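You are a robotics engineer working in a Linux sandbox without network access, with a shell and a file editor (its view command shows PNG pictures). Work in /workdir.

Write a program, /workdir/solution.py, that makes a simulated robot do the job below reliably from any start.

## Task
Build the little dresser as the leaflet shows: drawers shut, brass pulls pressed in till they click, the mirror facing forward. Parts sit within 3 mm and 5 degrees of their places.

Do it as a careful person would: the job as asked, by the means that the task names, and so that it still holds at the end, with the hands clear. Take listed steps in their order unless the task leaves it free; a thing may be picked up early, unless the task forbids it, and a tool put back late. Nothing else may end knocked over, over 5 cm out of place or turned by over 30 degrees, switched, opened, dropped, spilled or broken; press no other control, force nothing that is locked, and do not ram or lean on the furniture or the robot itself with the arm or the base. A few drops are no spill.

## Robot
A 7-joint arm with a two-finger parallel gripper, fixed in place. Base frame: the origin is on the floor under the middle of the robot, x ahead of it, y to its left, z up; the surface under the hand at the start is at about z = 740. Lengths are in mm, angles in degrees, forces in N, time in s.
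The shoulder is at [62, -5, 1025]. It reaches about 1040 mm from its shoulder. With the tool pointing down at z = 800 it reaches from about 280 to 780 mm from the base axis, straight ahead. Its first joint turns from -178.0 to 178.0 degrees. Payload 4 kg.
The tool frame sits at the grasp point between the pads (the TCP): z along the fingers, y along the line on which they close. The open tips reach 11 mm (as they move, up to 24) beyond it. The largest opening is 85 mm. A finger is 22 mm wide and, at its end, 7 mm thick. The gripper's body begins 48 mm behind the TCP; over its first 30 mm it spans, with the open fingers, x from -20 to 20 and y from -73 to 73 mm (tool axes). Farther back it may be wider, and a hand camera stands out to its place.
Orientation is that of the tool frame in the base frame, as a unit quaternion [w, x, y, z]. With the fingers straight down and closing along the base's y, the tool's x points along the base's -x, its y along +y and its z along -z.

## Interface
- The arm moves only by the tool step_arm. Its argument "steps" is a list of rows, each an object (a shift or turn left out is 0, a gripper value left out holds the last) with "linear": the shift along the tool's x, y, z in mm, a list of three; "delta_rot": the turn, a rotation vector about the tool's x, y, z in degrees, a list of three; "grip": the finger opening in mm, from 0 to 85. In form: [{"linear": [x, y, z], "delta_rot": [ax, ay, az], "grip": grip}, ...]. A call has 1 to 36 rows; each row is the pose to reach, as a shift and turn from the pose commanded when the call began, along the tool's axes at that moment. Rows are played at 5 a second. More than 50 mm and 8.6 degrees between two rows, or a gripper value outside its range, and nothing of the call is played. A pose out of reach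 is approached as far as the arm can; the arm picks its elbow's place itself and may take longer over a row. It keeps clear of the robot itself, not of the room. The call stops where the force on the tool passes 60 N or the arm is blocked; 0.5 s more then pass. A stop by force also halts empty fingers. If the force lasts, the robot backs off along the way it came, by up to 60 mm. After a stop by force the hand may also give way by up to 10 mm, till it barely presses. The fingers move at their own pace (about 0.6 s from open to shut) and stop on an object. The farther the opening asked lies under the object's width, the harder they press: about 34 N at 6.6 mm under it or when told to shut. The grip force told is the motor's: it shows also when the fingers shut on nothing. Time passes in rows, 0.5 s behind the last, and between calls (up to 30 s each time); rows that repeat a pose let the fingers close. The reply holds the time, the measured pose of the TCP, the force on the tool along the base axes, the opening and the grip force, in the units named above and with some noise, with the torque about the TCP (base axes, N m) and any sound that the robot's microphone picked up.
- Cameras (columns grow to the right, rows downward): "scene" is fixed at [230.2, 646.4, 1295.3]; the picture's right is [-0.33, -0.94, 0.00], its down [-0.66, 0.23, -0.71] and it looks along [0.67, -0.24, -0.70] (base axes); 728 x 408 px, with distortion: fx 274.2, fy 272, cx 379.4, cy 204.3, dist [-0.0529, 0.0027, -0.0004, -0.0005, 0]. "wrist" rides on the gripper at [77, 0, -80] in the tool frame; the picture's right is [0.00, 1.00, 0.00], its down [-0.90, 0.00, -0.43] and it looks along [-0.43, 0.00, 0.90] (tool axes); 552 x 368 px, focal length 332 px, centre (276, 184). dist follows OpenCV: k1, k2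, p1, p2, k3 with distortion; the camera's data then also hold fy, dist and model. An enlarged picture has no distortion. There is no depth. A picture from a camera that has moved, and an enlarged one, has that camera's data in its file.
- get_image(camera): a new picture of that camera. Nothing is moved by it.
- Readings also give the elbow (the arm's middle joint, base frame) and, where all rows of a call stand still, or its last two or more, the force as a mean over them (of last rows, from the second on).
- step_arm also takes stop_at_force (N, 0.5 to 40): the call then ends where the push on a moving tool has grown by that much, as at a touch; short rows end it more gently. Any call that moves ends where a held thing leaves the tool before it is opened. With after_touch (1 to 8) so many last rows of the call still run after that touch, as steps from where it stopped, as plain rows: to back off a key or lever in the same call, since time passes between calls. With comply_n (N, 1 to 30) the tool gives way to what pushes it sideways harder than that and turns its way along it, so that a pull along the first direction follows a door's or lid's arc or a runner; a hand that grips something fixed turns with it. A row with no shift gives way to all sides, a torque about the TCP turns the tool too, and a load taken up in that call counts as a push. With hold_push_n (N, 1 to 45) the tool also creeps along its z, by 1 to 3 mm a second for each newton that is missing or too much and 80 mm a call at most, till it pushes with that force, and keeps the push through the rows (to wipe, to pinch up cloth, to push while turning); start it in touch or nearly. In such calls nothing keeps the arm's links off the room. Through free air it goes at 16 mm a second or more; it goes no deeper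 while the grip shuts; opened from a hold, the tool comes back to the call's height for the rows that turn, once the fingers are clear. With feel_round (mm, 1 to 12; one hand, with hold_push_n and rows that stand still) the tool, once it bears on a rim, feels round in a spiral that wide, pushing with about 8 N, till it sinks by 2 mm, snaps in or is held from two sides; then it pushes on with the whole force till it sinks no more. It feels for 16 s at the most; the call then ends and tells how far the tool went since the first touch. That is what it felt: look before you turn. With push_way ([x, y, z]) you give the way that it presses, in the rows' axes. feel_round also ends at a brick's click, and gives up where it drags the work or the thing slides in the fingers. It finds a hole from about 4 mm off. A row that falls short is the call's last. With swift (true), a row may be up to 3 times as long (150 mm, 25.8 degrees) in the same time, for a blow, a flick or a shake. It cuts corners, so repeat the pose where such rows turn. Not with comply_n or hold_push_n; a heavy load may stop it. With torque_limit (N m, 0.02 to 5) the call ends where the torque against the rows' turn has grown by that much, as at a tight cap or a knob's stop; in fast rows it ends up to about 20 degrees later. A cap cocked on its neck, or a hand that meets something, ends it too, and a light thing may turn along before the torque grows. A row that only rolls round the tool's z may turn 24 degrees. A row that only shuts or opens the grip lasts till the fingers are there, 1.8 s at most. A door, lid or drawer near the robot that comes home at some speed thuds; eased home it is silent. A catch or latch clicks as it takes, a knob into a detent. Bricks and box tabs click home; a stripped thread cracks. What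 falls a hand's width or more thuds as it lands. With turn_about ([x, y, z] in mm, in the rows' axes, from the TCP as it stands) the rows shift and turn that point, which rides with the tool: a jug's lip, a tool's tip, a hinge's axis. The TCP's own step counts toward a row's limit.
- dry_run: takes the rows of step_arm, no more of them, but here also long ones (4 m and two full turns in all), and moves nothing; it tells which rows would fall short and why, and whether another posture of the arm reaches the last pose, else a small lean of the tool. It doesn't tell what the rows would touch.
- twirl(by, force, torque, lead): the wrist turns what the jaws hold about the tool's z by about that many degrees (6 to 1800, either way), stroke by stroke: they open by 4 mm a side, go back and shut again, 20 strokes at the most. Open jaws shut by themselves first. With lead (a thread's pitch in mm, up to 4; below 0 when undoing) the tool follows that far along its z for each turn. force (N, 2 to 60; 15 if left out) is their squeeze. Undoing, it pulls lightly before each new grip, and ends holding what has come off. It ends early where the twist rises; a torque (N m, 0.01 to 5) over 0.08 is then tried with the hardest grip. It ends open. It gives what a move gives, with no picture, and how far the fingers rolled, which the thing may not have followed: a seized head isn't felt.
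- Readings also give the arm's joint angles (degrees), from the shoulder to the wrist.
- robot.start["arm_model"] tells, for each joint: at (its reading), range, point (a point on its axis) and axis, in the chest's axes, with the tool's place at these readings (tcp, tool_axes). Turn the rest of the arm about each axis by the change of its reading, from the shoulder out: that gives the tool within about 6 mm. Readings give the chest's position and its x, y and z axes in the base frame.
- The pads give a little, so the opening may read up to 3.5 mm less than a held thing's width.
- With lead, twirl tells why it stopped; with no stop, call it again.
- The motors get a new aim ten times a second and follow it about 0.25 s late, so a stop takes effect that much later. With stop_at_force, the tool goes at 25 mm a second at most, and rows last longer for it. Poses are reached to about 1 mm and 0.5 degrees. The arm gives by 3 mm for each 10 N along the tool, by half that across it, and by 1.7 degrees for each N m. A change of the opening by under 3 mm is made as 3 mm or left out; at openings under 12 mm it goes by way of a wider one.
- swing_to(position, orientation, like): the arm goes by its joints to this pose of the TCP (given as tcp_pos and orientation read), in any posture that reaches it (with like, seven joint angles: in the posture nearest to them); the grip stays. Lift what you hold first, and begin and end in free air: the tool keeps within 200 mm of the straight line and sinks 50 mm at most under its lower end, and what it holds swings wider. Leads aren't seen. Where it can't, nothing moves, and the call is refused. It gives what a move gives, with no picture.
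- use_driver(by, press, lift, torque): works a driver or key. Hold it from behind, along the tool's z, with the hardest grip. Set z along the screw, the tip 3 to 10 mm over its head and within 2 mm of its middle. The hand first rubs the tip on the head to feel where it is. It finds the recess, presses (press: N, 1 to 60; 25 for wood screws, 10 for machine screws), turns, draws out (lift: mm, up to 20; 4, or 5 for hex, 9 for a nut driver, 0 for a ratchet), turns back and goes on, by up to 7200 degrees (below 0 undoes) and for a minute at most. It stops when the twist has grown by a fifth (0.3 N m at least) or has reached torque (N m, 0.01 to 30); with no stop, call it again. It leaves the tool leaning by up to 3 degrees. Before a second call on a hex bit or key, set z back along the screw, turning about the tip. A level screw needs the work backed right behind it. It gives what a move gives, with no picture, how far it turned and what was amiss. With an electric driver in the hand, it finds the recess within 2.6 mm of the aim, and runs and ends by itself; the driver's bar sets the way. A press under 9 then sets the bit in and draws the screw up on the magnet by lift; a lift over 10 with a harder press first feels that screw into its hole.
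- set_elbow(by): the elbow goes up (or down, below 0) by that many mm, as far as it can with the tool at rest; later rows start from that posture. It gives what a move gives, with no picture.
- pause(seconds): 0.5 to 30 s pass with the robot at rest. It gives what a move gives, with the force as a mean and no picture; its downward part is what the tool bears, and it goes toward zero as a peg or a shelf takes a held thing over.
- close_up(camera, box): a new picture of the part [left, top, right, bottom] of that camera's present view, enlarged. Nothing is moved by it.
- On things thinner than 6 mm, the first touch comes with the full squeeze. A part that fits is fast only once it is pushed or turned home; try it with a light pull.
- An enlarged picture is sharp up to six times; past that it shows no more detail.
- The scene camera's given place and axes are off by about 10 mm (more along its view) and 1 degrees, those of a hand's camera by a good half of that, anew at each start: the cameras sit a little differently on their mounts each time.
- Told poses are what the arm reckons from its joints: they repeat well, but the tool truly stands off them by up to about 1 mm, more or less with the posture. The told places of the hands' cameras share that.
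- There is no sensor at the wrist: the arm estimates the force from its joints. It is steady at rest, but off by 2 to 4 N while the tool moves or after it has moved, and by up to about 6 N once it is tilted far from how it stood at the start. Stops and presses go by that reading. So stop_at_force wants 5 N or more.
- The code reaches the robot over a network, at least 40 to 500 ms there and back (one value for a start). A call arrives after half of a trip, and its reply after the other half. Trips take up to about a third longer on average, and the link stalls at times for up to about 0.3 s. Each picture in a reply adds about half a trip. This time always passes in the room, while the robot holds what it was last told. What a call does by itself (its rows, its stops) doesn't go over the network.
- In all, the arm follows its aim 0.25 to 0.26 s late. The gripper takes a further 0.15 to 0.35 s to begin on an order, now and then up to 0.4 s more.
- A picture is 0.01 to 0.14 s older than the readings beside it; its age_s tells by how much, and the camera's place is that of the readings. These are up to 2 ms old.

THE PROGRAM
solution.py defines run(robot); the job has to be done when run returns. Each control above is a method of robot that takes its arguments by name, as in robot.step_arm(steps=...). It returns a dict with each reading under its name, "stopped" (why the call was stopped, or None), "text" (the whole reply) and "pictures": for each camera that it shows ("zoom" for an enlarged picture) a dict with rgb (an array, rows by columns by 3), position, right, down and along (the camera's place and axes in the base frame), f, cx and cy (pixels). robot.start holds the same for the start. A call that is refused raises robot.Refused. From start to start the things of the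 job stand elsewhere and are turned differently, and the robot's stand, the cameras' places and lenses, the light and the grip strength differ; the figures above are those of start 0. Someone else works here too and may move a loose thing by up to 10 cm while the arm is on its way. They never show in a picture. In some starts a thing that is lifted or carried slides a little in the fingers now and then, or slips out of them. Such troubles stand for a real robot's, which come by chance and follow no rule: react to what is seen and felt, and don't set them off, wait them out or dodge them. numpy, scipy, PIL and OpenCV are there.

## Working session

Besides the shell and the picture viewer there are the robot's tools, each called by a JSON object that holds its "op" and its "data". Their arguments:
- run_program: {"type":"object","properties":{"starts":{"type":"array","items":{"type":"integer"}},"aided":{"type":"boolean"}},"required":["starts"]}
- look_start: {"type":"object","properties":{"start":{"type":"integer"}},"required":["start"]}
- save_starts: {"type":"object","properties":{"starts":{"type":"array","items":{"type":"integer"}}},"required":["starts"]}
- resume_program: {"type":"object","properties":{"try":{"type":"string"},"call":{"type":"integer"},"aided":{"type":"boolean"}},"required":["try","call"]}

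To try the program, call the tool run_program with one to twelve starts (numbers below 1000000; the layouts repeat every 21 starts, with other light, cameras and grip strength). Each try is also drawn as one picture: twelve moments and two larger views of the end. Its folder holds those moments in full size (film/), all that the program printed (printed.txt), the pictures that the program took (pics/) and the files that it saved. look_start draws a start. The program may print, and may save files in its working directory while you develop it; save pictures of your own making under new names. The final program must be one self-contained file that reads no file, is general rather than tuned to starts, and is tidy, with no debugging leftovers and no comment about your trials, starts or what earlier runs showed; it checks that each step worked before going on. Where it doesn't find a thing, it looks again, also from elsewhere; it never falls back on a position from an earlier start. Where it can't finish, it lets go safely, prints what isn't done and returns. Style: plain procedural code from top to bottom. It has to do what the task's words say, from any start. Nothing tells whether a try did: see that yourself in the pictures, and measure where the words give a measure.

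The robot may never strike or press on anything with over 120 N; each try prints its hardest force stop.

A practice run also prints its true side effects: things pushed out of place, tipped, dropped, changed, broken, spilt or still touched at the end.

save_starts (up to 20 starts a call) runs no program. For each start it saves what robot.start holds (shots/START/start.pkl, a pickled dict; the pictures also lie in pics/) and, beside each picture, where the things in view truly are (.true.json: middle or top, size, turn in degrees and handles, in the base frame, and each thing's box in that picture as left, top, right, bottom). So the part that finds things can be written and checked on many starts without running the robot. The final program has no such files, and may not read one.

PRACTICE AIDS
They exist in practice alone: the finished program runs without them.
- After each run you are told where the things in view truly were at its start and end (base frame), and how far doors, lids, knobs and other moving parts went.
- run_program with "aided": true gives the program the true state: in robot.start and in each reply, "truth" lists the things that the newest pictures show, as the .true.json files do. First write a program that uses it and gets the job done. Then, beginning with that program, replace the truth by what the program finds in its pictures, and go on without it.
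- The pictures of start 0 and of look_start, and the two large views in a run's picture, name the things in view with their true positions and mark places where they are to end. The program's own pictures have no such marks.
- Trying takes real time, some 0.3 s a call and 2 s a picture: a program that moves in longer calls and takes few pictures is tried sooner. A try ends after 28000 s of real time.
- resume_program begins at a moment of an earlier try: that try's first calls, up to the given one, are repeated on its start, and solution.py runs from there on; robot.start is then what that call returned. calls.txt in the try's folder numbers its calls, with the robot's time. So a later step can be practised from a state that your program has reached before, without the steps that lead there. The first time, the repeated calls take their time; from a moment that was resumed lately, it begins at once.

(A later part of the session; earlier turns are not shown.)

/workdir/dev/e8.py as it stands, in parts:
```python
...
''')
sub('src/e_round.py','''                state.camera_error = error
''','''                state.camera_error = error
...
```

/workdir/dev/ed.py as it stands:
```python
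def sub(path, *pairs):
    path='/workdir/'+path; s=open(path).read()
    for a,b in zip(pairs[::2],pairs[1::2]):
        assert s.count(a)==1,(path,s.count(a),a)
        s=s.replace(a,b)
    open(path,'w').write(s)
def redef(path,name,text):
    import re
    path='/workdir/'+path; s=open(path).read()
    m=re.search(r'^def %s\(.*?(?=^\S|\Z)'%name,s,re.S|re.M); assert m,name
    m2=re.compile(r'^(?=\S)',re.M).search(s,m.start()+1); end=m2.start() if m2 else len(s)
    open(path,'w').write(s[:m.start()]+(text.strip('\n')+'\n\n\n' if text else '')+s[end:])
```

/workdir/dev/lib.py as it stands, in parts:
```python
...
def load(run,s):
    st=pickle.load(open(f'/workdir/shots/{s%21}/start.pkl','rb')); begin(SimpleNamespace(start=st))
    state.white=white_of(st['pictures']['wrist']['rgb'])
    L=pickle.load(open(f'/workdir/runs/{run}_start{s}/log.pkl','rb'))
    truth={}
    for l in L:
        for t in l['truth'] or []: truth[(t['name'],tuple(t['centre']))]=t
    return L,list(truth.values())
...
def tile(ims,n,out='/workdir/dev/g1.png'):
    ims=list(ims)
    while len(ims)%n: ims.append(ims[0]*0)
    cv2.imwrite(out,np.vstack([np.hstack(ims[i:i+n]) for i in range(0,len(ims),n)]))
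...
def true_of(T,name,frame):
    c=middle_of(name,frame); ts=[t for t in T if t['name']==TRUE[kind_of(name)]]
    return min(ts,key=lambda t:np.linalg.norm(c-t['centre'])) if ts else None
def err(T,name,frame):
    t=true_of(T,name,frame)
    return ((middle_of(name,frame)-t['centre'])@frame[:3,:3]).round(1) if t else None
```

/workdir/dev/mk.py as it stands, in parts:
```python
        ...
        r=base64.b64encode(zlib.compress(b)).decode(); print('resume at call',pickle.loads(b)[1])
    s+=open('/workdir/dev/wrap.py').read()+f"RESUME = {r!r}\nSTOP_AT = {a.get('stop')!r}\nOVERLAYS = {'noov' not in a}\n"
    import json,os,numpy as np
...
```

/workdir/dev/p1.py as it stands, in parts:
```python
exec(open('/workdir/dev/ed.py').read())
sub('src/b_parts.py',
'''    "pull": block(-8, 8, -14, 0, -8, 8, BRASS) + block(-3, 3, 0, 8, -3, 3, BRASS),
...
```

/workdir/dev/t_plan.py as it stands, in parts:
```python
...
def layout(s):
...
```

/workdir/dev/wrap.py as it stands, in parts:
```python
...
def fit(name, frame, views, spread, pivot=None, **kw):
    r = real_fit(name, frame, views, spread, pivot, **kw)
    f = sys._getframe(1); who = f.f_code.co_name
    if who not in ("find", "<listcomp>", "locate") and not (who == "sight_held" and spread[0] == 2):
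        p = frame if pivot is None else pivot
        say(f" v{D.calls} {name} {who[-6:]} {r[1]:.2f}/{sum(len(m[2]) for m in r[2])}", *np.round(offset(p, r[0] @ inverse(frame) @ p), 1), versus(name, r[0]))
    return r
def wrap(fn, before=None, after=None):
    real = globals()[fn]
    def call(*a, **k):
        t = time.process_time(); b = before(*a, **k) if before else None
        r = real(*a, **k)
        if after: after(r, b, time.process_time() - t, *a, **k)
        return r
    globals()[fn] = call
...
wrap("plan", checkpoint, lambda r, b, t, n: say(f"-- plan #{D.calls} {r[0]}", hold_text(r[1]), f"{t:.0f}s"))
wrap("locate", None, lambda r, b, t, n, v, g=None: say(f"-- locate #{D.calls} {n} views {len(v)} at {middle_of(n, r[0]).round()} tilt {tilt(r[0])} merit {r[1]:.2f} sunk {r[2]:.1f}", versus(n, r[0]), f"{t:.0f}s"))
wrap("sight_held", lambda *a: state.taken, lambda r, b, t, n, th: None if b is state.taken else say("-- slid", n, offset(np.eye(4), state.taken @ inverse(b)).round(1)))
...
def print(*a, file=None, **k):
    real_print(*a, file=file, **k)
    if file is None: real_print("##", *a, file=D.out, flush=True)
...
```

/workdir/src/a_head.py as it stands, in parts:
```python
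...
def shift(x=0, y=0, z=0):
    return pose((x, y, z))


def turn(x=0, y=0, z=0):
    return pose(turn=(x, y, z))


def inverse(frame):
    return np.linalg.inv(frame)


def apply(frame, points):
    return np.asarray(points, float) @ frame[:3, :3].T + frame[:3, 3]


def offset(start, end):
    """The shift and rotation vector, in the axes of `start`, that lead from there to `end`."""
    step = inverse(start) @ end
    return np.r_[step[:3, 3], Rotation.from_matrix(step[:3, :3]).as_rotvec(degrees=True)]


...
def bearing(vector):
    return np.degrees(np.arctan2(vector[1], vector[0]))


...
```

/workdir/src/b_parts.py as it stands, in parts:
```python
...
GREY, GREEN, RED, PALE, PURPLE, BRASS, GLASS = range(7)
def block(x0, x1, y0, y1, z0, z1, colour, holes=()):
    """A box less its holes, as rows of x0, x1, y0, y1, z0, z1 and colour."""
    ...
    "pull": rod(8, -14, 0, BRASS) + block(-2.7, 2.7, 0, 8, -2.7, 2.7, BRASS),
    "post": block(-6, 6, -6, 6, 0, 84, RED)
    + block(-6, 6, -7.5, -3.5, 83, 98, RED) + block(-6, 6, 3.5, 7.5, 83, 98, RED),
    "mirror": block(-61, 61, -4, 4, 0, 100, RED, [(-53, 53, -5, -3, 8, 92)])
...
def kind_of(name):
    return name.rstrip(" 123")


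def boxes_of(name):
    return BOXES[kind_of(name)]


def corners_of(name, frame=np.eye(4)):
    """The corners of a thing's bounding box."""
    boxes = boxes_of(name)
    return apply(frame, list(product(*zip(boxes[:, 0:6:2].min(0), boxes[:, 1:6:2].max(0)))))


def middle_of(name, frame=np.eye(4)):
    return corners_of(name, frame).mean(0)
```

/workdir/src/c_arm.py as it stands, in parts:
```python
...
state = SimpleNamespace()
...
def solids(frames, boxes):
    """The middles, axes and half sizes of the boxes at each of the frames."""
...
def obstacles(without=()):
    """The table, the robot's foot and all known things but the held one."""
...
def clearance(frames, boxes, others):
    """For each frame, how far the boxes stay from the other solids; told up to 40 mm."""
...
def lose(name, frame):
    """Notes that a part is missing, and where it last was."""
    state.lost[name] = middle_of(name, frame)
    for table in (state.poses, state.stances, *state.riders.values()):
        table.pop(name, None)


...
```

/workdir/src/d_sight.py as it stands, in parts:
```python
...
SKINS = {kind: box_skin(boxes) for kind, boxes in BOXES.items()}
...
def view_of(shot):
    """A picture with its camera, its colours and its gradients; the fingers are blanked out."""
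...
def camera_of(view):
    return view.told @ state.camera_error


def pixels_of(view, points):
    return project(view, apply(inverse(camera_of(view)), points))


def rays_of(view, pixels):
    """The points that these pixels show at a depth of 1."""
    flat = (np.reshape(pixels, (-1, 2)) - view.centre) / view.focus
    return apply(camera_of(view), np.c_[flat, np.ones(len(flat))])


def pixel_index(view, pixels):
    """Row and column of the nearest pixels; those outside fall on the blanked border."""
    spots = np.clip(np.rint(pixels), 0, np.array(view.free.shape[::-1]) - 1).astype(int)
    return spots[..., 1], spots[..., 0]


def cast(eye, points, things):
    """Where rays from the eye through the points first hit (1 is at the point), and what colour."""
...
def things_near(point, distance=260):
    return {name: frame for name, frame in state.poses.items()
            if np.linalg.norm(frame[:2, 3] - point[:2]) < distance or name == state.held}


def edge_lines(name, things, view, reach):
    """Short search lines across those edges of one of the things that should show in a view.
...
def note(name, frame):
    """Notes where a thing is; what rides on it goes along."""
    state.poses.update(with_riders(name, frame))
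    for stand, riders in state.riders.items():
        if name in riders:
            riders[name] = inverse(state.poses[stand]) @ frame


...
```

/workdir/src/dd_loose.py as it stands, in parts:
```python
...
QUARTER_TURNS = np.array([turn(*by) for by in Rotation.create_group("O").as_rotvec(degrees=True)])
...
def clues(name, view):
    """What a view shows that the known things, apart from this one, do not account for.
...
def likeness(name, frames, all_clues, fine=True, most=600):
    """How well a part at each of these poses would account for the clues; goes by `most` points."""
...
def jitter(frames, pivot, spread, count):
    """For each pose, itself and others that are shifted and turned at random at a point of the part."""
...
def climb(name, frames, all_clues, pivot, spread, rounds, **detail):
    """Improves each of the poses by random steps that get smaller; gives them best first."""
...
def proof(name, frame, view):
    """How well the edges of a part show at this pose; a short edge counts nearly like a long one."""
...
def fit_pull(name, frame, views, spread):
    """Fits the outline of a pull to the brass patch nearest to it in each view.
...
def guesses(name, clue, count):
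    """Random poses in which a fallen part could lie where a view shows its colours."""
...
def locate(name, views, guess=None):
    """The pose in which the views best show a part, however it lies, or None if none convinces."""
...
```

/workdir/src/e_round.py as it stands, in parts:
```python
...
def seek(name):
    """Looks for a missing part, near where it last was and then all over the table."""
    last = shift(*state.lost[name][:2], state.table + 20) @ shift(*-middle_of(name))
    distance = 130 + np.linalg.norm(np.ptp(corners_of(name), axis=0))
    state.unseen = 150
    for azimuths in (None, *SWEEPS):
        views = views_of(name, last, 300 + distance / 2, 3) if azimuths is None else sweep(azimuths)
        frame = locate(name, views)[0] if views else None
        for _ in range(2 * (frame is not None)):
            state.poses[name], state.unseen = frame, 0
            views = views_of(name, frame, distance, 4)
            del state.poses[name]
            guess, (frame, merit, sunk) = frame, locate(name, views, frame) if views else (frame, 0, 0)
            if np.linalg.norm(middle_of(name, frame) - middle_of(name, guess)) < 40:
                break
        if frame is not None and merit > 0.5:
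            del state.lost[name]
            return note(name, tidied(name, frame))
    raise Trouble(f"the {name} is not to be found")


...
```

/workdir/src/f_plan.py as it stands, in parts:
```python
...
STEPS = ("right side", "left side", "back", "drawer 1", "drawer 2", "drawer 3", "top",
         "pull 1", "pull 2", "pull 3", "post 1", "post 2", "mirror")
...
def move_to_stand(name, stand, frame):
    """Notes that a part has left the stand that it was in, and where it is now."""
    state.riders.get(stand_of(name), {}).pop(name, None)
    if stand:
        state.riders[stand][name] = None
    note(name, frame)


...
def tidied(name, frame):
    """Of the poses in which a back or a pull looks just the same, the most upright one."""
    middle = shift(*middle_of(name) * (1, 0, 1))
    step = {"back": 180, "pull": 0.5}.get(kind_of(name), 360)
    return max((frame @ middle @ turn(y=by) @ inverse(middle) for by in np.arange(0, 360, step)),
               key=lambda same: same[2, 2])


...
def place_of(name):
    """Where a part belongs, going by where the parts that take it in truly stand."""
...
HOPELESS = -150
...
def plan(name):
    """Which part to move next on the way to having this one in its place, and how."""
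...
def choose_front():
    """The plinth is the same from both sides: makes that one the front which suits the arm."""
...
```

```bash
cd /workdir && for s in 1 2 3 4; do echo "#### $s"; grep -E "^==|^--|^##|^!.*set_down" runs/023_start$s/trace.txt | cut -c1-135 | head -32; done
```

```text
#### 1
== right side 0
-- recover #14 lost [] held right side
-- inject (0, 60)
!#16 set_down g85 at [494.7, 26.1, 1031.5] F [ 1  1 -1] w 85.3  {'heard': 'thud'}
## the right side slipped out of the fingers
-- recover #17 lost ['right side'] held None
-- locate #29 right side views 3 at [369. -27. 803.] tilt 93 merit 4.14 sunk 0.1 e -0.8 -0.5 0.2 -0.3 tilt 93 5s
-- locate #43 right side views 4 at [369. -26. 803.] tilt 93 merit 5.65 sunk 0.5 e -0.4 0.4 0.3 -0.0 tilt 93 7s
-- detour 49 -31 w10 tool [ -0. -56. 118. -74.  74.  66.] rest rack [550. 213. 760.] tilt 0 2
!#64 set_down swing_to at [495.1, 226.1, 926.8] F [ 3 -1 -4] w 9.9  
!#69 set_down [21.4 -0.1  2.2] at [495.6, 226.0, 877.4] F [ 3  0 -2] w 9.9 stopped in row 24: touch 
!#70 set_down [-0.7  0.  -0.1] at [495.7, 225.9, 878.5] F [ 3  0 -4] w 9.9  
## recovered right side
== pull 1 72
-- recover #88 lost [] held pull 1
-- inject (0, 60)
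!#90 set_down g85 at [451.1, 14.9, 897.7] F [2 1 0] w 85.3  {'heard': 'thud'}
## the pull 1 slipped out of the fingers
-- recover #91 lost ['pull 1'] held None
## the pull 1 is not to be found
== top 92
## no clear way for the arm
-- recover #93 lost [] held None
-- detour 101 none 1
## calls 101 real 367 s
#### 2
== back 0
-- recover #15 lost [] held back
-- inject (0, 60)
## the back slipped out of the fingers
-- recover #18 lost ['back'] held None
-- locate #31 back views 3 at [246. 532. 765.] tilt 86 merit 7.53 sunk 1.5 e 0.9 -0.2 -0.2 0.4 tilt 92 5s
-- locate #45 back views 4 at [246. 531. 763.] tilt 91 merit 9.65 sunk 1.7 e -1.0 1.5 -0.0 0.3 tilt 92 8s
-- detour 53 none 0
== post 1 53
-- recover #70 lost [] held post 1
-- inject (0, 50)
!#72 set_down g85 at [329.3, 462.7, 1001.5] F [-1  0  0] w 85.2  {'heard': 'thud'}
## the post 1 slipped out of the fingers
-- recover #73 lost ['post 1'] held None
-- locate #85 post 1 views 3 at [313. 472. 810.] tilt 0 merit 1.53 sunk -0.0 e 0.5 -0.0 -0.7 2.7 4s
-- locate #99 post 1 views 4 at [312. 472. 811.] tilt 0 merit 2.20 sunk -0.2 e 0.6 -0.0 -0.5 0.7 6s
-- detour 106 -8 w12 tool [   0.    0.   92. -125. -125.   -5.] rest post holder [666. 366. 743.] tilt 0 2
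!#124 set_down [-2.2  0.6 29.3] at [667.0, 365.9, 854.0] F [-1  0 -1] w 0.0 stopped in row 8: the held thing left the tool 
## the post 1 slipped out of the fingers
-- recover #124 lost ['post 1'] held None
## the post 1 is not to be found
== drawer 1 126
## no clear way for the arm
-- recover #127 lost [] held None
-- detour 137 none 5
## calls 137 real 453 s
#### 3
== mirror 0
-- recover #18 lost [] held mirror
-- inject (0, 60)
!#20 set_down g85 at [218.9, 387.8, 1045.1] F [0 1 0] w 85.3  {'heard': 'thud'}
## the mirror slipped out of the fingers
-- recover #21 lost ['mirror'] held None
-- locate #33 mirror views 3 at [218. 367. 812.] tilt 0 merit 3.10 sunk 0.4 e -1.7 0.1 -0.2 -0.4 5s
-- locate #47 mirror views 4 at [218. 367. 812.] tilt 0 merit 3.37 sunk -0.0 e -1.6 -0.4 0.1 -0.4 7s
-- detour 53 -18 w8 tool [   6.    0.  101.   -0. -160.   -0.] rest rack [129. 783. 746.] tilt 0 1
## recovered mirror
== pull 2 77
-- recover #92 lost [] held pull 2
-- inject (0, 100)
!#94 set_down g85 at [301.4, 442.4, 901.3] F [1 0 0] w 85.3  {'heard': 'thud'}
## the pull 2 slipped out of the fingers
-- recover #95 lost ['pull 2'] held None
## the pull 2 is not to be found
== drawer 2 96
## no clear way for the arm
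-- recover #97 lost [] held None
-- detour 106 none 4
## calls 106 real 421 s
#### 4
== left side 0
-- recover #17 lost [] held left side
-- inject (0, 100)
!#19 set_down g85 at [262.6, 424.4, 1061.8] F [ 0 -1 -1] w 85.1  {'heard': 'thud'}
## the left side slipped out of the fingers
-- recover #20 lost ['left side'] held None
-- locate #32 left side views 3 at [416. 424. 806.] tilt 96 merit 5.01 sunk 1.3 e -0.5 -1.0 0.1 -0.4 tilt 96 5s
-- locate #45 left side views 4 at [416. 423. 807.] tilt 96 merit 5.24 sunk 0.3 e -0.9 -0.4 -0.5 -0.3 tilt 96 8s
-- detour 52 -61 w10 tool [  0.  10.  -5.  31. -31.  86.] rest rack [193. 638. 881.] tilt 180 2
-- detour 76 -256 w10 tool [ -0.  -5.   1.  -6.  -6. -90.] rest rack [132. 616. 810.] tilt 90 2
== post 2 76
-- recover #92 lost [] held post 2
-- inject (0, 100)
!#94 set_down g85 at [313.2, 310.6, 998.1] F [-1  0 -2] w 84.7  {'heard': 'thud'}
## the post 2 slipped out of the fingers
-- recover #95 lost ['post 2'] held None
-- locate #107 post 2 views 3 at [371. 299. 777.] tilt 83 merit 2.09 sunk -10.4 e 1.4 -13.1 -0.7 61.8 tilt 110 4s
-- locate #121 post 2 views 4 at [369. 298. 764.] tilt 72 merit 3.41 sunk 0.4 e 0.4 -0.0 -1.5 64.2 tilt 110 6s
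-- detour 128 -16 w12 tool [  0.  21.  49.  96. -96.  47.] rest post holder [757. 210. 743.] tilt 0 1
-- slid post 2 [-15.8   0.   10.8   0.   -0.4  -0. ]
!#147 set_down [-6.7  1.1  8.6] at [744.5, 194.0, 838.6] F [ 0 -1 -1] w 12.0 stopped in row 3: touch 
-- slid post 2 [-17.7   0.   10.8   0.   -0.    0. ]
!#158 set_down [-8.8  1.   5.9] at [748.2, 199.8, 838.8] F [ 0 -1  1] w 12.0 stopped in row 8: touch 
!#165 set_down [-9.   1.4  5.8] at [748.6, 199.7, 838.8] F [-1  0  0] w 12.0 stopped in row 7: touch 
## the post 2 could not be set down
-- recover #166 lost [] held post 2
!#174 set_down [-15.4  -0.1  12. ] at [748.8, 198.5, 838.7] F [1 0 1] w 12.0 stopped in row 15: touch 
!#181 set_down [-8.7  0.4  6.1] at [749.0, 198.6, 838.4] F [0 0 0] w 12.0 stopped in row 6: touch 
!#188 set_down [-8.8  1.   6. ] at [748.4, 199.0, 838.6] F [ 0 -1  0] w 12.0 stopped in row 8: touch 
!#195 set_down [-9.1  1.5  5.5] at [748.8, 199.4, 838.3] F [0 0 0] w 12.0 stopped in row 8: touch 
## the post 2 could not be set down
-- recover #196 lost [] held post 2
```

```bash
cd /workdir; nproc; ls -ld --time-style=full-iso runs/02*/ | awk '{print $7,$9}'; for s in 1 2 3 4; do stat -c '%w %y' runs/023_start$s/trace.txt runs/023_start$s/solution.py | cut -c1-60; done; for d in runs/019_start*; do echo $d $(grep -c . $d/trace.txt) $(tail -1 $d/printed.txt) $(tail -1 $d/calls.txt); done
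```

```text
2
18:42:19.051929505 runs/020_start28/
18:38:56.091920945 runs/020_start29/
19:09:57.915999473 runs/021_start29/
19:23:25.200033523 runs/022_start29/
19:32:03.176055371 runs/023_start1/
19:33:29.000058991 runs/023_start2/
19:32:55.600057582 runs/023_start3/
19:44:46.516087567 runs/023_start4/
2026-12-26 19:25:34.312038969 +0000 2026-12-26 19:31:41.7800
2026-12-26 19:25:32.444038890 +0000 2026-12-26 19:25:32.4482
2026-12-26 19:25:34.420038974 +0000 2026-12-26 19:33:07.3400
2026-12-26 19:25:32.480038892 +0000 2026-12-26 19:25:32.4851
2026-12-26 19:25:33.268038925 +0000 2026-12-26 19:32:34.2120
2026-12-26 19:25:31.812038864 +0000 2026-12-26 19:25:31.8164
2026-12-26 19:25:34.912038994 +0000 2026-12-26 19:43:51.9950
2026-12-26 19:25:32.876038908 +0000 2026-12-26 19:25:32.8815
runs/019_start1 214 calls 285 real 1327 s 285 659.3 s get_image
runs/019_start2 148 calls 190 real 1113 s 190 485.9 s get_image
runs/019_start27 65 calls 83 real 674 s 83 192.6 s swing_to
runs/019_start28 144 calls 188 real 1096 s 188 518.5 s get_image
runs/019_start29 128 calls 159 real 893 s 159 362.3 s step_arm
runs/019_start3 119 calls 155 real 908 s 155 393.9 s step_arm
runs/019_start30 231 calls 303 real 1431 s 303 706.4 s step_arm
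runs/019_start4 261 calls 319 real 1401 s 319 776.2 s swing_to
runs/019_start52 148 calls 193 real 1096 s 193 514.1 s get_image
runs/019_start53 127 calls 160 real 870 s 160 371.8 s step_arm
runs/019_start54 81 calls 99 real 750 s 99 211.1 s swing_to
runs/019_start55 147 calls 197 real 1010 s 197 410.9 s get_image
```

View /workdir/runs/023_start4/film.png

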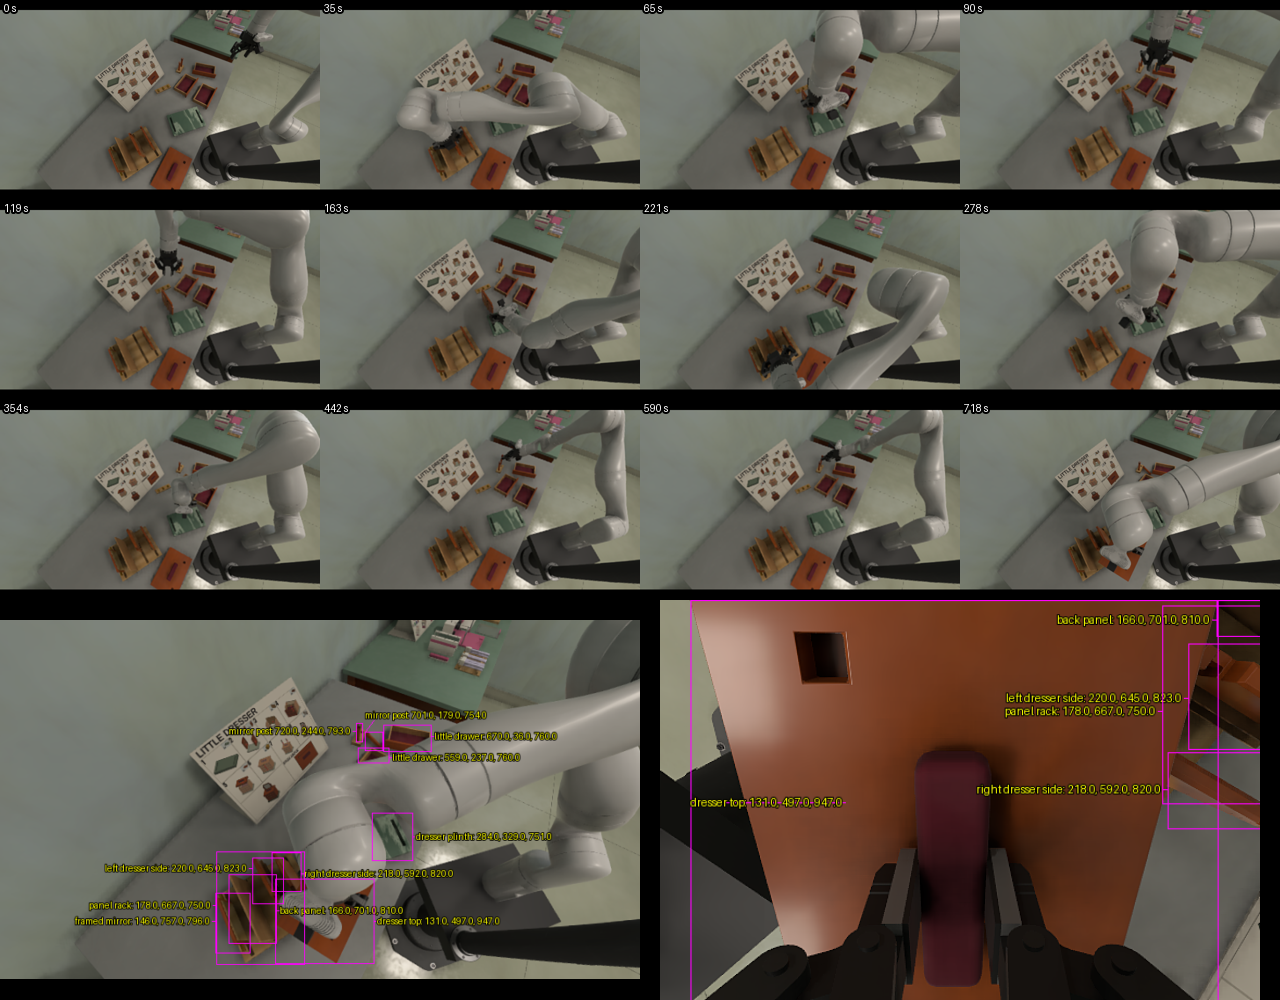

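```bash
cd /workdir && export OMP_NUM_THREADS=1 OPENBLAS_NUM_THREADS=1 && ls runs/023_start4/v_01[0-4]* | xargs -n1 basename | tr '\n' ' '; cat >> dev/lib.py <<'E'
def loadv(f,when='before'):
    v=pickle.load(open(f,'rb')); vars(state).update(v[when]); return view_of(v['shot']),v['shot'].get('truth') or []
def vf(run,n): return glob.glob(f'/workdir/runs/{run}/v_{n:04d}_*')[0]
def loadc(f):
    step,n,snap=pickle.load(open(f,'rb')); vars(state).update(snap); return step
def crop(v,name,frame,size=300,dots=True,margin=25):
    p=pixels_of(v,corners_of(name,frame)); c=(p.min(0)+p.max(0))/2; h=np.ptp(p,axis=0).max()/2+margin; k=size/2/h
    M=np.array([[k,0,size/2-k*c[0]],[0,k,size/2-k*c[1]]])
    im=cv2.warpAffine(np.uint8(255*(v.rgb[:,:,::-1]/255)**.7),M,(size,size),flags=cv2.INTER_CUBIC)
    l=dots and edge_lines(name,{**things_near(frame[:3,3]),name:frame},v,5)
    if l:
        for q in l.pixels: cv2.circle(im,tuple(np.rint(M@np.r_[q,1]).astype(int)),1,(255,255,0),-1)
    return im
E
cat > dev/t2.py <<'E'
exec(open('dev/lib.py').read())
loadc(glob.glob('runs/023_start4/c_0128*')[0]); F=state.poses['post 2']
fs=[f for f in sorted(glob.glob('runs/023_start4/v_01[0-4]*')) if int(f.split('v_')[1][:4])>107][:10]
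ims=[]
for f in fs:
    v,T=loadv(f,'after'); ims.append(crop(v,'post 2',state.poses.get('post 2',F) if state.held else F,270))
tile(ims,5)
E
python3 dev/t2.py
```

```text
v_0100_post2_views_from.pkl v_0103_post2_views_from.pkl v_0107_post2_views_from.pkl v_0111_post2_views_from.pkl v_0114_post2_views_from.pkl v_0118_post2_views_from.pkl v_0121_post2_views_from.pkl v_0125_post2_views_from.pkl v_0128_post2_views_from.pkl v_0132_post2_sight_stock.pkl v_0133_post2_zoom_on.pkl v_0145_post2_sight_held.pkl v_0146_post2_zoom_on.pkl v_0149_post2_sight_held.pkl 
```

View /workdir/dev/g1.png

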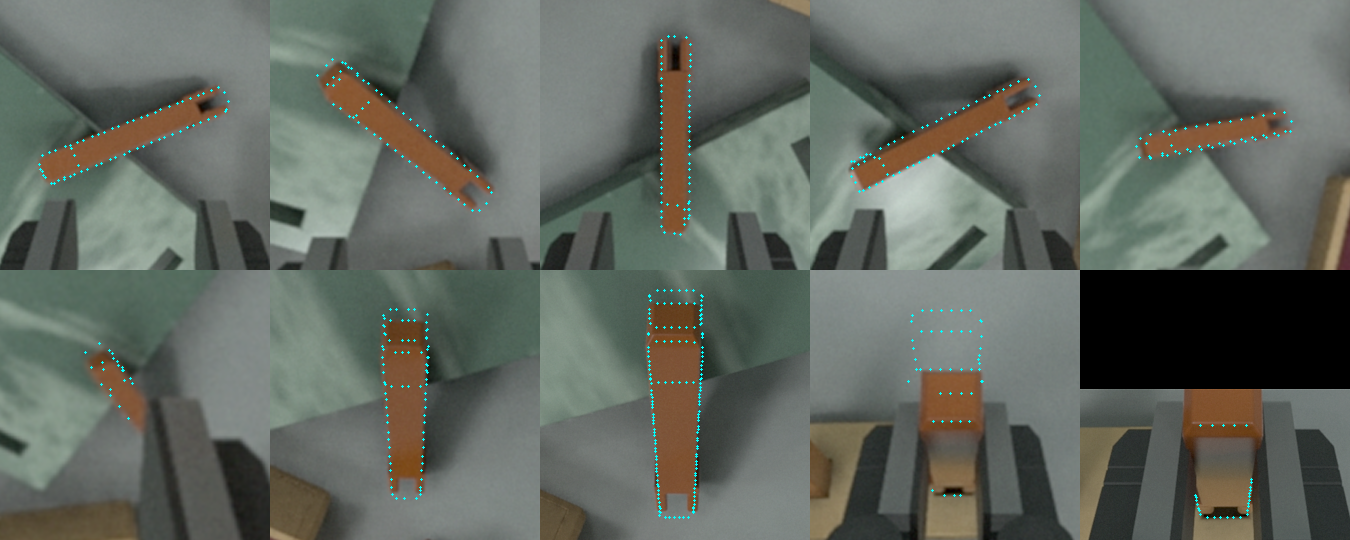

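```bash
cd /workdir && export OMP_NUM_THREADS=1 OPENBLAS_NUM_THREADS=1 && cat > dev/t_loc.py <<'E'
exec(open('/workdir/dev/lib.py').read())
import re
def cases(pattern):
    for tr in sorted(glob.glob(f'/workdir/runs/{pattern}/trace.txt')):
        run=tr.split('/')[-2]
        for m in re.finditer(r'-- locate #(\d+) (.*?) views (\d+) at \[(.*?)\]',open(tr).read()):
            n,name,k=int(m[1]),m[2],int(m[3])
            fs=[f for f in sorted(glob.glob(f'/workdir/runs/{run}/v_*')) if int(f.split('/v_')[1][:4])<=n][-k:]
            yield run,n,name,fs
def load_case(name,fs):
    L=[loadv(f,'before') for f in fs]; state.poses.pop(name,None)
    return [l[0] for l in L],[t for l in L for t in l[1]]
def tilt(F): return round(float(np.degrees(np.arccos(np.clip(F[2,2],-1,1)))))
def verdict(T,name,F):
    t=true_of(T,name,F)
    return f"e {err(T,name,F)} tilt {tilt(F)}/{t['tilt']} yaw {bearing(F[:3,0]):.0f}/{t['yaw']:.0f}" if t else 'no truth'
E
cat > dev/t2.py <<'E'
exec(open('dev/t_loc.py').read())
for run,n,name,fs in cases('023*'):
    if len(fs)<4 or name not in ('post 2','left side','mirror'): continue
    V,T=load_case(name,fs); F=locate(name,V)[0]; C=[clues(name,v) for v in V]
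    pivot=shift(*middle_of(name)); size=np.ptp(corners_of(name),axis=0)
    print(run,n,name)
    for Q in QUARTER_TURNS:
        if np.abs(np.abs(Q[:3,:3])@size-size).max()<0.2*size.max():
            G=F@pivot@Q@inverse(pivot)
            for sp in (4,1.5): G=fit(name,G,V,(sp,sp,sp,1.5,1.5,1.5),G@pivot)[0]
            print('  ',offset(np.eye(4),Q)[3:].round(),round(likeness(name,G[None],C,most=4000)[0]),np.round([proof(name,G,v) for v in V],1),verdict(T,name,G))
E
python3 dev/t2.py
```

```text
023_start3 47 mirror
   [180.   0.   0.] 1220 [  8.1  -7.7  -0.5 -10.3] e [-1.7  0.3  0.6] tilt 180/0 yaw 33/34
   [  0. 180.   0.] 1979 [ 7.5  0.9 -0.1 -1.6] e [ 1.5 -0.6 -0.2] tilt 180/0 yaw -146/34
   [  0.   0. 180.] 1540 [10.  -1.6  4.8 -2.9] e [ 1.7  0.1 -0.3] tilt 0/0 yaw -146/34
   [0. 0. 0.] 2271 [8.8 7.1 5.9 5.1] e [-1.6 -0.3  0.1] tilt 0/0 yaw 34/34
023_start4 45 left side
   [180.   0.   0.] 3238 [-1.7 -3.3 -2.9 -2.7] e [-0.7  0.4  0.4] tilt 84/96 yaw 104/104
   [  0. 180.   0.] 3043 [-3.1 -7.6 -7.6  0.2] e [ 7.8 -0.4  1.9] tilt 84/96 yaw -76/104
   [  0.   0. 180.] 3063 [-3.6  2.3 -4.3  0.8] e [ 8.1  0.4 -0.8] tilt 96/96 yaw -76/104
   [0. 0. 0.] 4083 [ 4.6 16.4  4.5 10.4] e [-0.9 -0.4 -0.5] tilt 96/96 yaw 104/104
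   [90.  0.  0.] 2261 [ -6.6 -11.5  -5.5 -10.1] e [-0.9  6.8 14.9] tilt 174/96 yaw 104/104
   [-90.  -0.  -0.] 2492 [  0.2 -15.8  -5.9 -15.3] e [ -4.6  -6.8 -13. ] tilt 6/96 yaw 104/104
   [  0. 127. 127.] 2396 [ -2.6  -5.8 -10.2  -6. ] e [  5.6   7.3 -12.8] tilt 6/96 yaw -76/104
   [   0.  127. -127.] 2047 [ -1.1  -7.8 -12.3  -2.9] e [ 5.8  1.5 14.7] tilt 174/96 yaw -76/104
023_start4 121 post 2
   [180.   0.   0.] 1641 [ 0.9 -3.   1.2 -1.7] e [ 0.3 -0.1  1.6] tilt 109/110 yaw -112/-176
   [  0. 180.   0.] 1655 [ 0.9 -2.4  1.4 -2. ] e [-0.3 -0.6  1.3] tilt 109/110 yaw 68/-176
   [  0.   0. 180.] 1723 [ 3.7 -2.9  2.5  0.4] e [-0.3 -0.3 -1.2] tilt 72/110 yaw 68/-176
   [0. 0. 0.] 1727 [ 4.9 -2.4  2.5  1. ] e [ 0.3  0.2 -1. ] tilt 73/110 yaw -112/-176
   [ 0.  0. 90.] 1410 [-4.  -7.5 -5.3 -4. ] e [ 0.5 -0.1 -1. ] tilt 74/110 yaw 9/-176
   [ -0.  -0. -90.] 1414 [-4.8 -7.6 -4.9 -3.4] e [-0.3  0.3  0.2] tilt 72/110 yaw -173/-176
   [127. 127.   0.] 1657 [ 4.9 -0.5  0.6  0.9] e [-0.5  0.2  1.1] tilt 108/110 yaw -1/-176
   [ 127. -127.    0.] 1666 [ 3.6 -0.8  0.6  2.9] e [ 0.3 -0.2  0.2] tilt 109/110 yaw -179/-176
```

```bash
cd /workdir && export OMP_NUM_THREADS=1 OPENBLAS_NUM_THREADS=1 && cat > dev/t2.py <<'E'
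exec(open('dev/t_loc.py').read())
run,n,name,fs=[c for c in cases('023_start4') if c[1]==121][0]
V,T=load_case(name,fs); F=locate(name,V)[0]; pivot=shift(*middle_of(name))
G=F@pivot@turn(127.28,127.28,0)@inverse(pivot)
for sp in (4,1.5): G=fit(name,G,V,(sp,sp,sp,1.5,1.5,1.5),G@pivot)[0]
print(verdict(T,name,G))
V.append(loadv(vf(run,133))[0]); ims=[]
G2=fit(name,G,V[-1:],(1,1,1,1,1,1),G@pivot)[0]
for v,g in ((V[0],G),(V[2],G),(V[4],G2)): ims.append(crop(v,name,g,450,margin=8))
ims+= [crop(v,name,g,450,False,margin=8) for v,g in ((V[0],G),(V[2],G),(V[4],G2))]
tile(ims,3)
E
python3 dev/t2.py
```

```text
e [-0.5  0.2  1.1] tilt 108/110 yaw -0/-176
```

View /workdir/dev/g1.png

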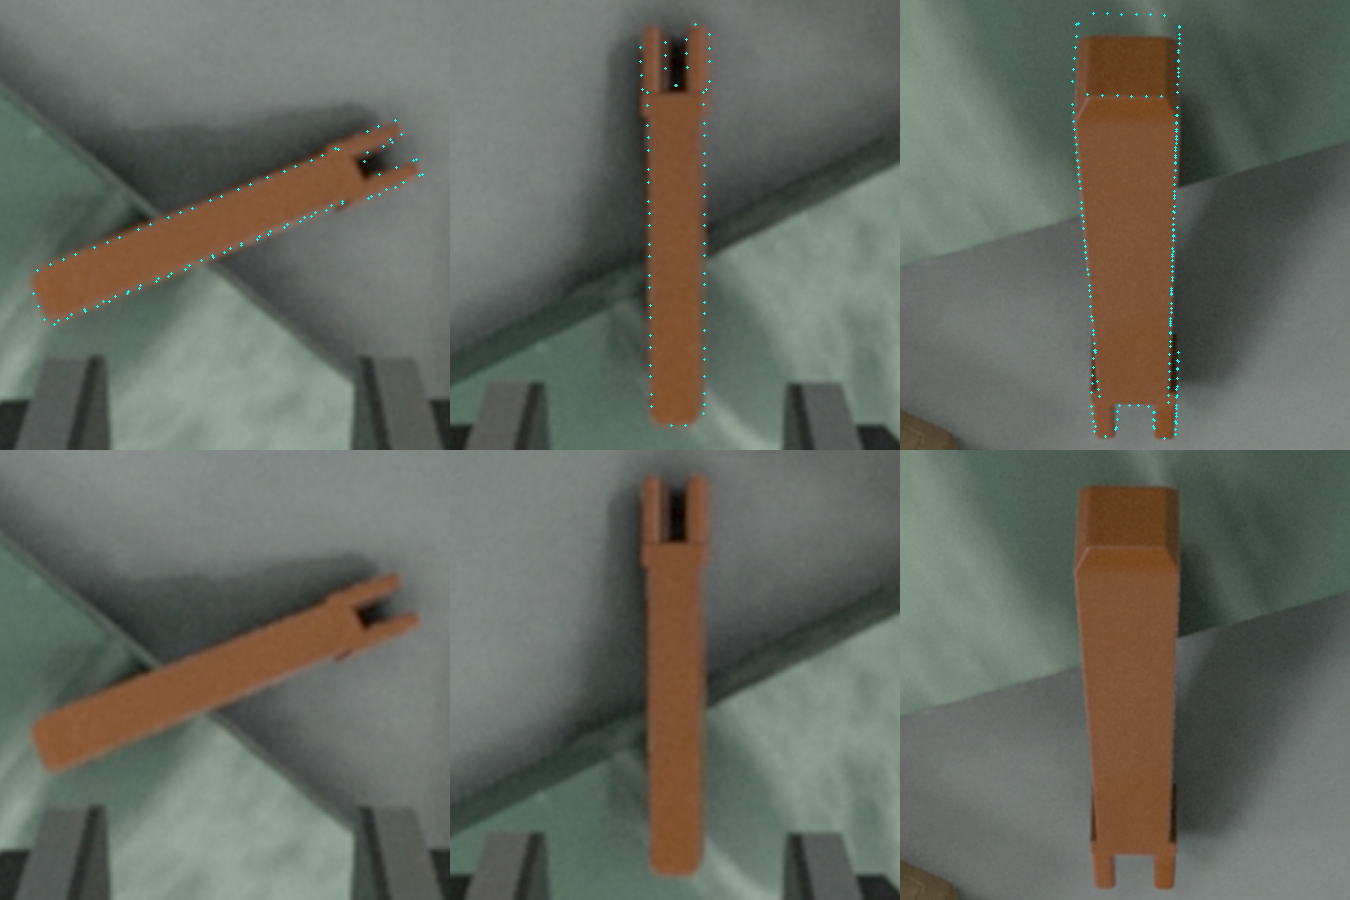

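```bash
cd /workdir && export OMP_NUM_THREADS=1 OPENBLAS_NUM_THREADS=1 && cat > dev/p2.py <<'E'
exec(open('dev/ed.py').read())
sub('src/b_parts.py','''block(-6, 6, -6, 6, 0, 84, RED)
    + block(-6, 6, -7.5, -3.5, 83, 98, RED) + block(-6, 6, 3.5, 7.5, 83, 98, RED),''','''block(-4.7, 4.7, -4.7, 4.7, 0, 1.5, RED) + block(-6, 6, -6, 6, 1.5, 78, RED)
    + block(-6, 6, -7.5, 7.5, 78, 98, RED, [(-7, 7, -3.5, 3.5, 84, 99)]),''')
redef('src/dd_loose.py','locate','''
def coverage(name, frame, clue):
    """The area that a part at this pose would fill in a view, and the share of it that shows so."""
    view = clue.view
    pixels = pixels_of(view, corners_of(name, frame))
    grid = np.stack(np.meshgrid(*np.linspace(pixels.min(0), pixels.max(0), 80).T), 2).reshape(-1, 2)
    at = pixel_index(view, grid)
    depth, colour = cast(camera_of(view)[:3, 3], rays_of(view, grid), {name: frame})
    shown = (colour != GREY) & (colour != GLASS) & (depth < clue.depth[at] + 8) & view.free[at]
    area = np.ptp(pixels, axis=0).prod() * np.sum((depth[shown] / view.focus) ** 2) / len(grid)
    return area, clue.colours[(*at, colour)][shown].sum() / max(shown.sum(), 1)


def locate(name, views, guess=None):
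    """The pose in which the views best show a part, however it lies, and how convincing that is."""
    all_clues = [clues(name, view) for view in views]
    pivot = shift(*middle_of(name))
    extent = np.ptp(corners_of(name), axis=0)
    size = np.linalg.norm(extent)
    others = obstacles(without=[name, "table"])

    def best_of(frames, count, **detail):
        return frames[np.argsort(-likeness(name, frames, all_clues, **detail))[:count]]

    def spread(share):
        return share * np.repeat((size, 90), 3)

    def fitted(frame):
        if kind_of(name) == "pull":
            frame = fit_pull(name, frame, views, (3, 3, 3, 15, 0, 15))[0]
        else:
            frame = fit(name, frame, views, (3, 3, 3, 1.5, 1.5, 1.5), frame @ pivot)[0]
        sunk = max(-clearance(frame, boxes_of(name), others)[0],
                   state.table - apply(frame, SKINS[kind_of(name)][0])[:, 2].min())
        merit = np.mean([proof(name, frame, clue.view) + 2 * np.prod(coverage(name, frame, clue)) / size
                         for clue in all_clues])
        return frame, merit - 0.5 * max(sunk - 2.5, 0)

    frames = np.concatenate([best_of(guesses(name, clue, 5000), 15, fine=False, most=100)
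                             for clue in all_clues])
    if guess is not None:
        frames = np.concatenate([frames, guess[None]])
    frames = climb(name, frames, all_clues, pivot, spread(0.1), 12, fine=False, most=150)
    # A part looks much the same when it is turned over.
    overturns = pivot @ QUARTER_TURNS @ inverse(pivot)
    frames = best_of((frames[:6:2, None] @ overturns).reshape(-1, 4, 4), 72 if size < 30 else 30, fine=False)
    frames = climb(name, frames, all_clues, pivot, spread(0.05), 10, fine=False, most=250)
    frames = climb(name, frames[:12], all_clues, pivot, spread(0.02), 10)
    found = [fitted(frame) for frame in frames[:6]]
    alike = np.abs(np.abs(QUARTER_TURNS[:, :3, :3]) @ extent - extent).max(1) < 0.1 * size
    found += [fitted(frame) for frame in max(found, key=lambda entry: entry[1])[0] @ overturns[alike]]
    frame, merit = max(found, key=lambda entry: entry[1])
    areas, shares = np.transpose([coverage(name, frame, clue) for clue in all_clues])
    return frame, areas @ shares / (areas.sum() + size), merit
''')
sub('src/e_round.py','guess, (frame, merit, sunk) = frame','guess, (frame, merit, _) = frame')
sub('dev/wrap.py','merit {r[1]:.2f} sunk {r[2]:.1f}','share {r[1]:.2f} merit {r[2]:.1f}')
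E
python3 dev/p2.py; cat > dev/t2.py <<'E'
exec(open('dev/t_loc.py').read())
for run,n,name,fs in cases(sys.argv[1]):
    V,T=load_case(name,fs); t=time.time(); F,s,m=locate(name,V)
    print(run,n,name,len(V),round(s,2),round(m,1),verdict(T,name,F),round(time.time()-t),flush=True)
E
python3 dev/t2.py '023_start[12]' & python3 dev/t2.py '023_start[34]'; wait
```

```text
023_start1 29 right side 3 0.85 52.6 e [-0.8 -0.5  0.2] tilt 93/93 yaw 106/106 5
023_start3 33 mirror 3 0.68 31.0 e [-1.7  0.1 -0.2] tilt 0/0 yaw 34/34 5
023_start1 43 right side 4 0.87 61.5 e [-0.4  0.3  0.3] tilt 93/93 yaw 106/106 8
023_start3 47 mirror 4 0.64 30.2 e [-1.6 -0.4  0.1] tilt 0/0 yaw 34/34 8
023_start2 31 back 3 0.8 147.6 e [ 0.9 -0.5  0.2] tilt 93/92 yaw -150/30 5
023_start4 32 left side 3 0.82 57.9 e [-0.5 -1.   0.1] tilt 96/96 yaw 104/104 6
023_start2 45 back 4 0.86 156.3 e [1.  1.4 0. ] tilt 89/92 yaw -150/30 8
023_start4 45 left side 4 0.83 55.2 e [-0.9 -0.4 -0.5] tilt 96/96 yaw 104/104 9
023_start2 85 post 1 3 0.41 9.7 e [-0.7  0.2 -0.6] tilt 0/0 yaw 36/-146 5
023_start4 107 post 2 3 0.73 16.5 e [-1.1 -3.8  1.1] tilt 105/110 yaw -115/-176 5
023_start2 99 post 1 4 0.46 12.3 e [ 0.6 -0.1 -0.5] tilt 0/0 yaw -146/-146 8
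023_start4 121 post 2 4 0.84 24.2 e [0.2 0.2 1.2] tilt 109/110 yaw 3/-176 7
```

```bash
cd /workdir && cat dev/t_plan.py
```

```text
exec(open('/workdir/dev/lib.py').read())
import json
def layout(s):
    st=pickle.load(open(f'/workdir/shots/{s}/start.pkl','rb')); begin(SimpleNamespace(start=st)); state.unseen=0
    T={}
    for f in sorted(glob.glob(f'/workdir/shots/{s}/pics/*.true.json')):
        d=json.load(open(f))
        for t in (d if isinstance(d,list) else d.get('things',d)): T[(t['name'],tuple(t['centre']))]=t
    k=0
    def put(name,t,yaw=0):
        B=BOXES[kind_of(name)]; c=(B[:,0:6:2].min(0)+B[:,1:6:2].max(0))/2
        return shift(*t['centre'])@turn(z=t['yaw']+yaw)@shift(*-c)
    for t in T.values():
        n=t['name']
        if n=='dresser plinth': note('plinth',put('plinth',t))
        if n=='little drawer': k+=1; note(f'drawer {k}',put('drawer',t))
        if n=='dresser top': note('top',put('top',t))
        if n=='right dresser side': note('rack',put('right side',t)@inverse(STOCK['rack']['right side']))
        if n=='post holder': note('post holder',put('post holder',t))
        if n=='knob holder': note('pull holder',put('pull holder',t))
    a=bearing(state.poses['plinth'][:3,3]-state.shoulder)
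    if 'post holder' not in state.poses: note('post holder',shift(60,0,740)@turn(z=a-50)@shift(760,0,0)@turn(z=-90))
    if 'pull holder' not in state.poses: note('pull holder',shift(60,0,740)@turn(z=a-20)@shift(680,0,0)@turn(z=-90))
if __name__=='__main__':
  for s in map(int,sys.argv[1:]):
    layout(s); t=time.time()
    state.outline=np.concatenate([corners_of(n,f)[:,:2] for n,f in state.poses.items()])
    m=choose_front(); t1=time.time()-t
    P=state.poses['plinth']; out=[]
    for name in STEPS:
        for k in range(4):
            part,p=plan(name)
            if p.merit<-900: out.append(f"{part}:NONE"); move_to_stand(name,'plinth',place_of(name)); break
            if p.rest:
                out.append(f"[{part[0]}{part[-1]}{p.merit:.0f}]"); move_to_stand(part,p.rest.stand,tidied(part,p.rest.frame)); state.stances[part]=p.rest.stance@inverse(p.rest.frame)@state.poses[part]
            else:
                out.append(f"{name[0]}{name[-1]}{p.merit:.0f}"); move_to_stand(name,'plinth',place_of(name)); break
    print(s,{k:round(v) for k,v in m.items()},' '.join(out),f'{t1:.0f}s {time.time()-t-t1:.0f}s',flush=True)
```

```bash
cd /workdir && export OMP_NUM_THREADS=1 OPENBLAS_NUM_THREADS=1 && cat > dev/mk_drops.py <<'E'
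exec(open('/workdir/dev/t_plan.py').read().split("if __name__")[0])
def settle_part(name,F):
    R=state.random; others=obstacles(without=[name]); B=boxes_of(name)
    vol=np.prod(B[:,1:6:2]-B[:,0:6:2],1); cg=vol@((B[:,0:6:2]+B[:,1:6:2])/2)/vol.sum(); P=shift(*cg); size=np.linalg.norm(np.ptp(corners_of(name),axis=0))
    Fs=np.array([shift(z=-d)@F for d in np.arange(0,420,2)]); g=clearance(Fs,B,others); F=Fs[max(np.argmax(g<0.5)-1,0)]
    for sc in np.r_[np.full(110,1.),np.geomspace(1,0.06,70)]:
        T=jitter(F[None],P,sc*np.r_[np.full(3,size/60),np.full(3,2.5)],60)
        c=T[:,:3,:3]@cg+T[:,:3,3]; g=clearance(T,B,others)
        E=c[:,2]+0.2*np.linalg.norm(c[:,:2]-c[0,:2],axis=1)+4*np.maximum(-g,0)
        F=T[E.argmin()]
    return F
def keep(): return deepcopy({k:v for k,v in vars(state).items() if k not in('robot','reply')}|{'reply':{k:v for k,v in state.reply.items() if k not in('pictures','truth')}})
for s in map(int,sys.argv[1:]):
    layout(s); state.random=R=np.random.default_rng(s)
    state.outline=np.concatenate([corners_of(n,f)[:,:2] for n,f in state.poses.items()])
    choose_front(); out=[]
    for name in STEPS:
        for k in range(4):
            part,p=plan(name)
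            A=state.poses[part]; Bp=p.rest.frame if p.rest else place_of(name)
            for rep in range(2 if kind_of(part) in('top','back','mirror') else 1):
                t=R.uniform(0,.15) if R.random()<.6 else R.uniform()
                F=shift(*(t*(Bp-A)[:2,3]+R.normal(size=2)*(60 if 'pull' in part else 30)),260)@A
                P=shift(*middle_of(part)); sg=90 if kind_of(part) in('pull','post') else 22
                F=F@P@turn(*R.normal(size=3)*sg)@inverse(P)
                F=settle_part(part,F); snap=keep(); lose(part,F); state.lost.clear(); note(part,tidied(part,F))
                out.append((s,name,part,keep())); vars(state).update(snap); R=state.random
            if p.rest:
                move_to_stand(part,p.rest.stand,tidied(part,p.rest.frame)); state.stances[part]=p.rest.stance@inverse(p.rest.frame)@state.poses[part]
            else:
                move_to_stand(name,'plinth',place_of(name)); break
    pickle.dump(out,open(f'/workdir/dev/drops/{s}.pkl','wb')); print(s,len(out),end='; ',flush=True)
E
cat > dev/t_drop.py <<'E'
exec(open('/workdir/dev/lib.py').read())
def drop_cases(kinds,layouts=range(20)):
    for s in layouts:
        try: L=pickle.load(open(f'/workdir/dev/drops/{s}.pkl','rb'))
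        except FileNotFoundError: continue
        for i,(s,name,part,snap) in enumerate(L):
            if any(k in part for k in kinds):
                vars(state).update(snap); yield s,i,name,part
def lie(part):
    F=state.poses[part]; up=F[2,:3]; a=np.abs(up).argmax()
    near=[n for n,f in state.poses.items() if n!=part and clearance(F,boxes_of(part),solids(f,boxes_of(n)))[0]<1.5]
    return f"{'+-'[int(up[a]<0)]}{'xyz'[a]}{np.degrees(np.arccos(min(abs(up[a]),1))):.0f} h{middle_of(part,F)[2]-740:.0f} r{np.linalg.norm((middle_of(part,F)-state.shoulder)[:2]):.0f} {','.join(n[:2]+n[-1] for n in near)}"
def chain(name,part):
    out=[]; worst=0
    for k in range(6):
        who,p=plan(name)
        if p.merit<HOPELESS: return out+[f'NONE{p.merit:.0f}'],False
        if not p.rest: return out+[f"{p.merit:.0f}"],True
        out.append(f"[{'' if who==part else who}{p.merit:.0f} w{p.hold.width:.0f}{'' if p.rest.upright else '*'}]")
        move_to_stand(who,p.rest.stand,tidied(who,p.rest.frame)); state.stances[who]=p.rest.stance@inverse(p.rest.frame)@state.poses[who]
    return out,False
if __name__=='__main__':
    good=n=0
    for s,i,name,part in drop_cases(sys.argv[1].split(','),eval(sys.argv[2])):
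        l=lie(part); t=time.time(); out,ok=chain(name,part); good+=ok; n+=1
        if not ok or len(sys.argv)>3: print(s,i,part,l,'|',*out,f'{time.time()-t:.0f}s',flush=True)
    print('good',good,'of',n)
E
mkdir -p dev/drops; time (python3 dev/mk_drops.py 0 2 4 6 8 10 12 14 16 18 & python3 dev/mk_drops.py 1 3 5 7 9 11 13 15 17 19; wait)
```

```text
0 19; 1 19; 3 20; 2 20; 4 19; 5 19; 7 19; 6 19; 9 19; 8 19; 10 19; 11 20; 13 19; 12 19; 15 19; 14 21; 17 19; 16 19; 19 19; 18 19; 
real	6m45.153s
user	13m15.335s
sys	0m2.371s
```

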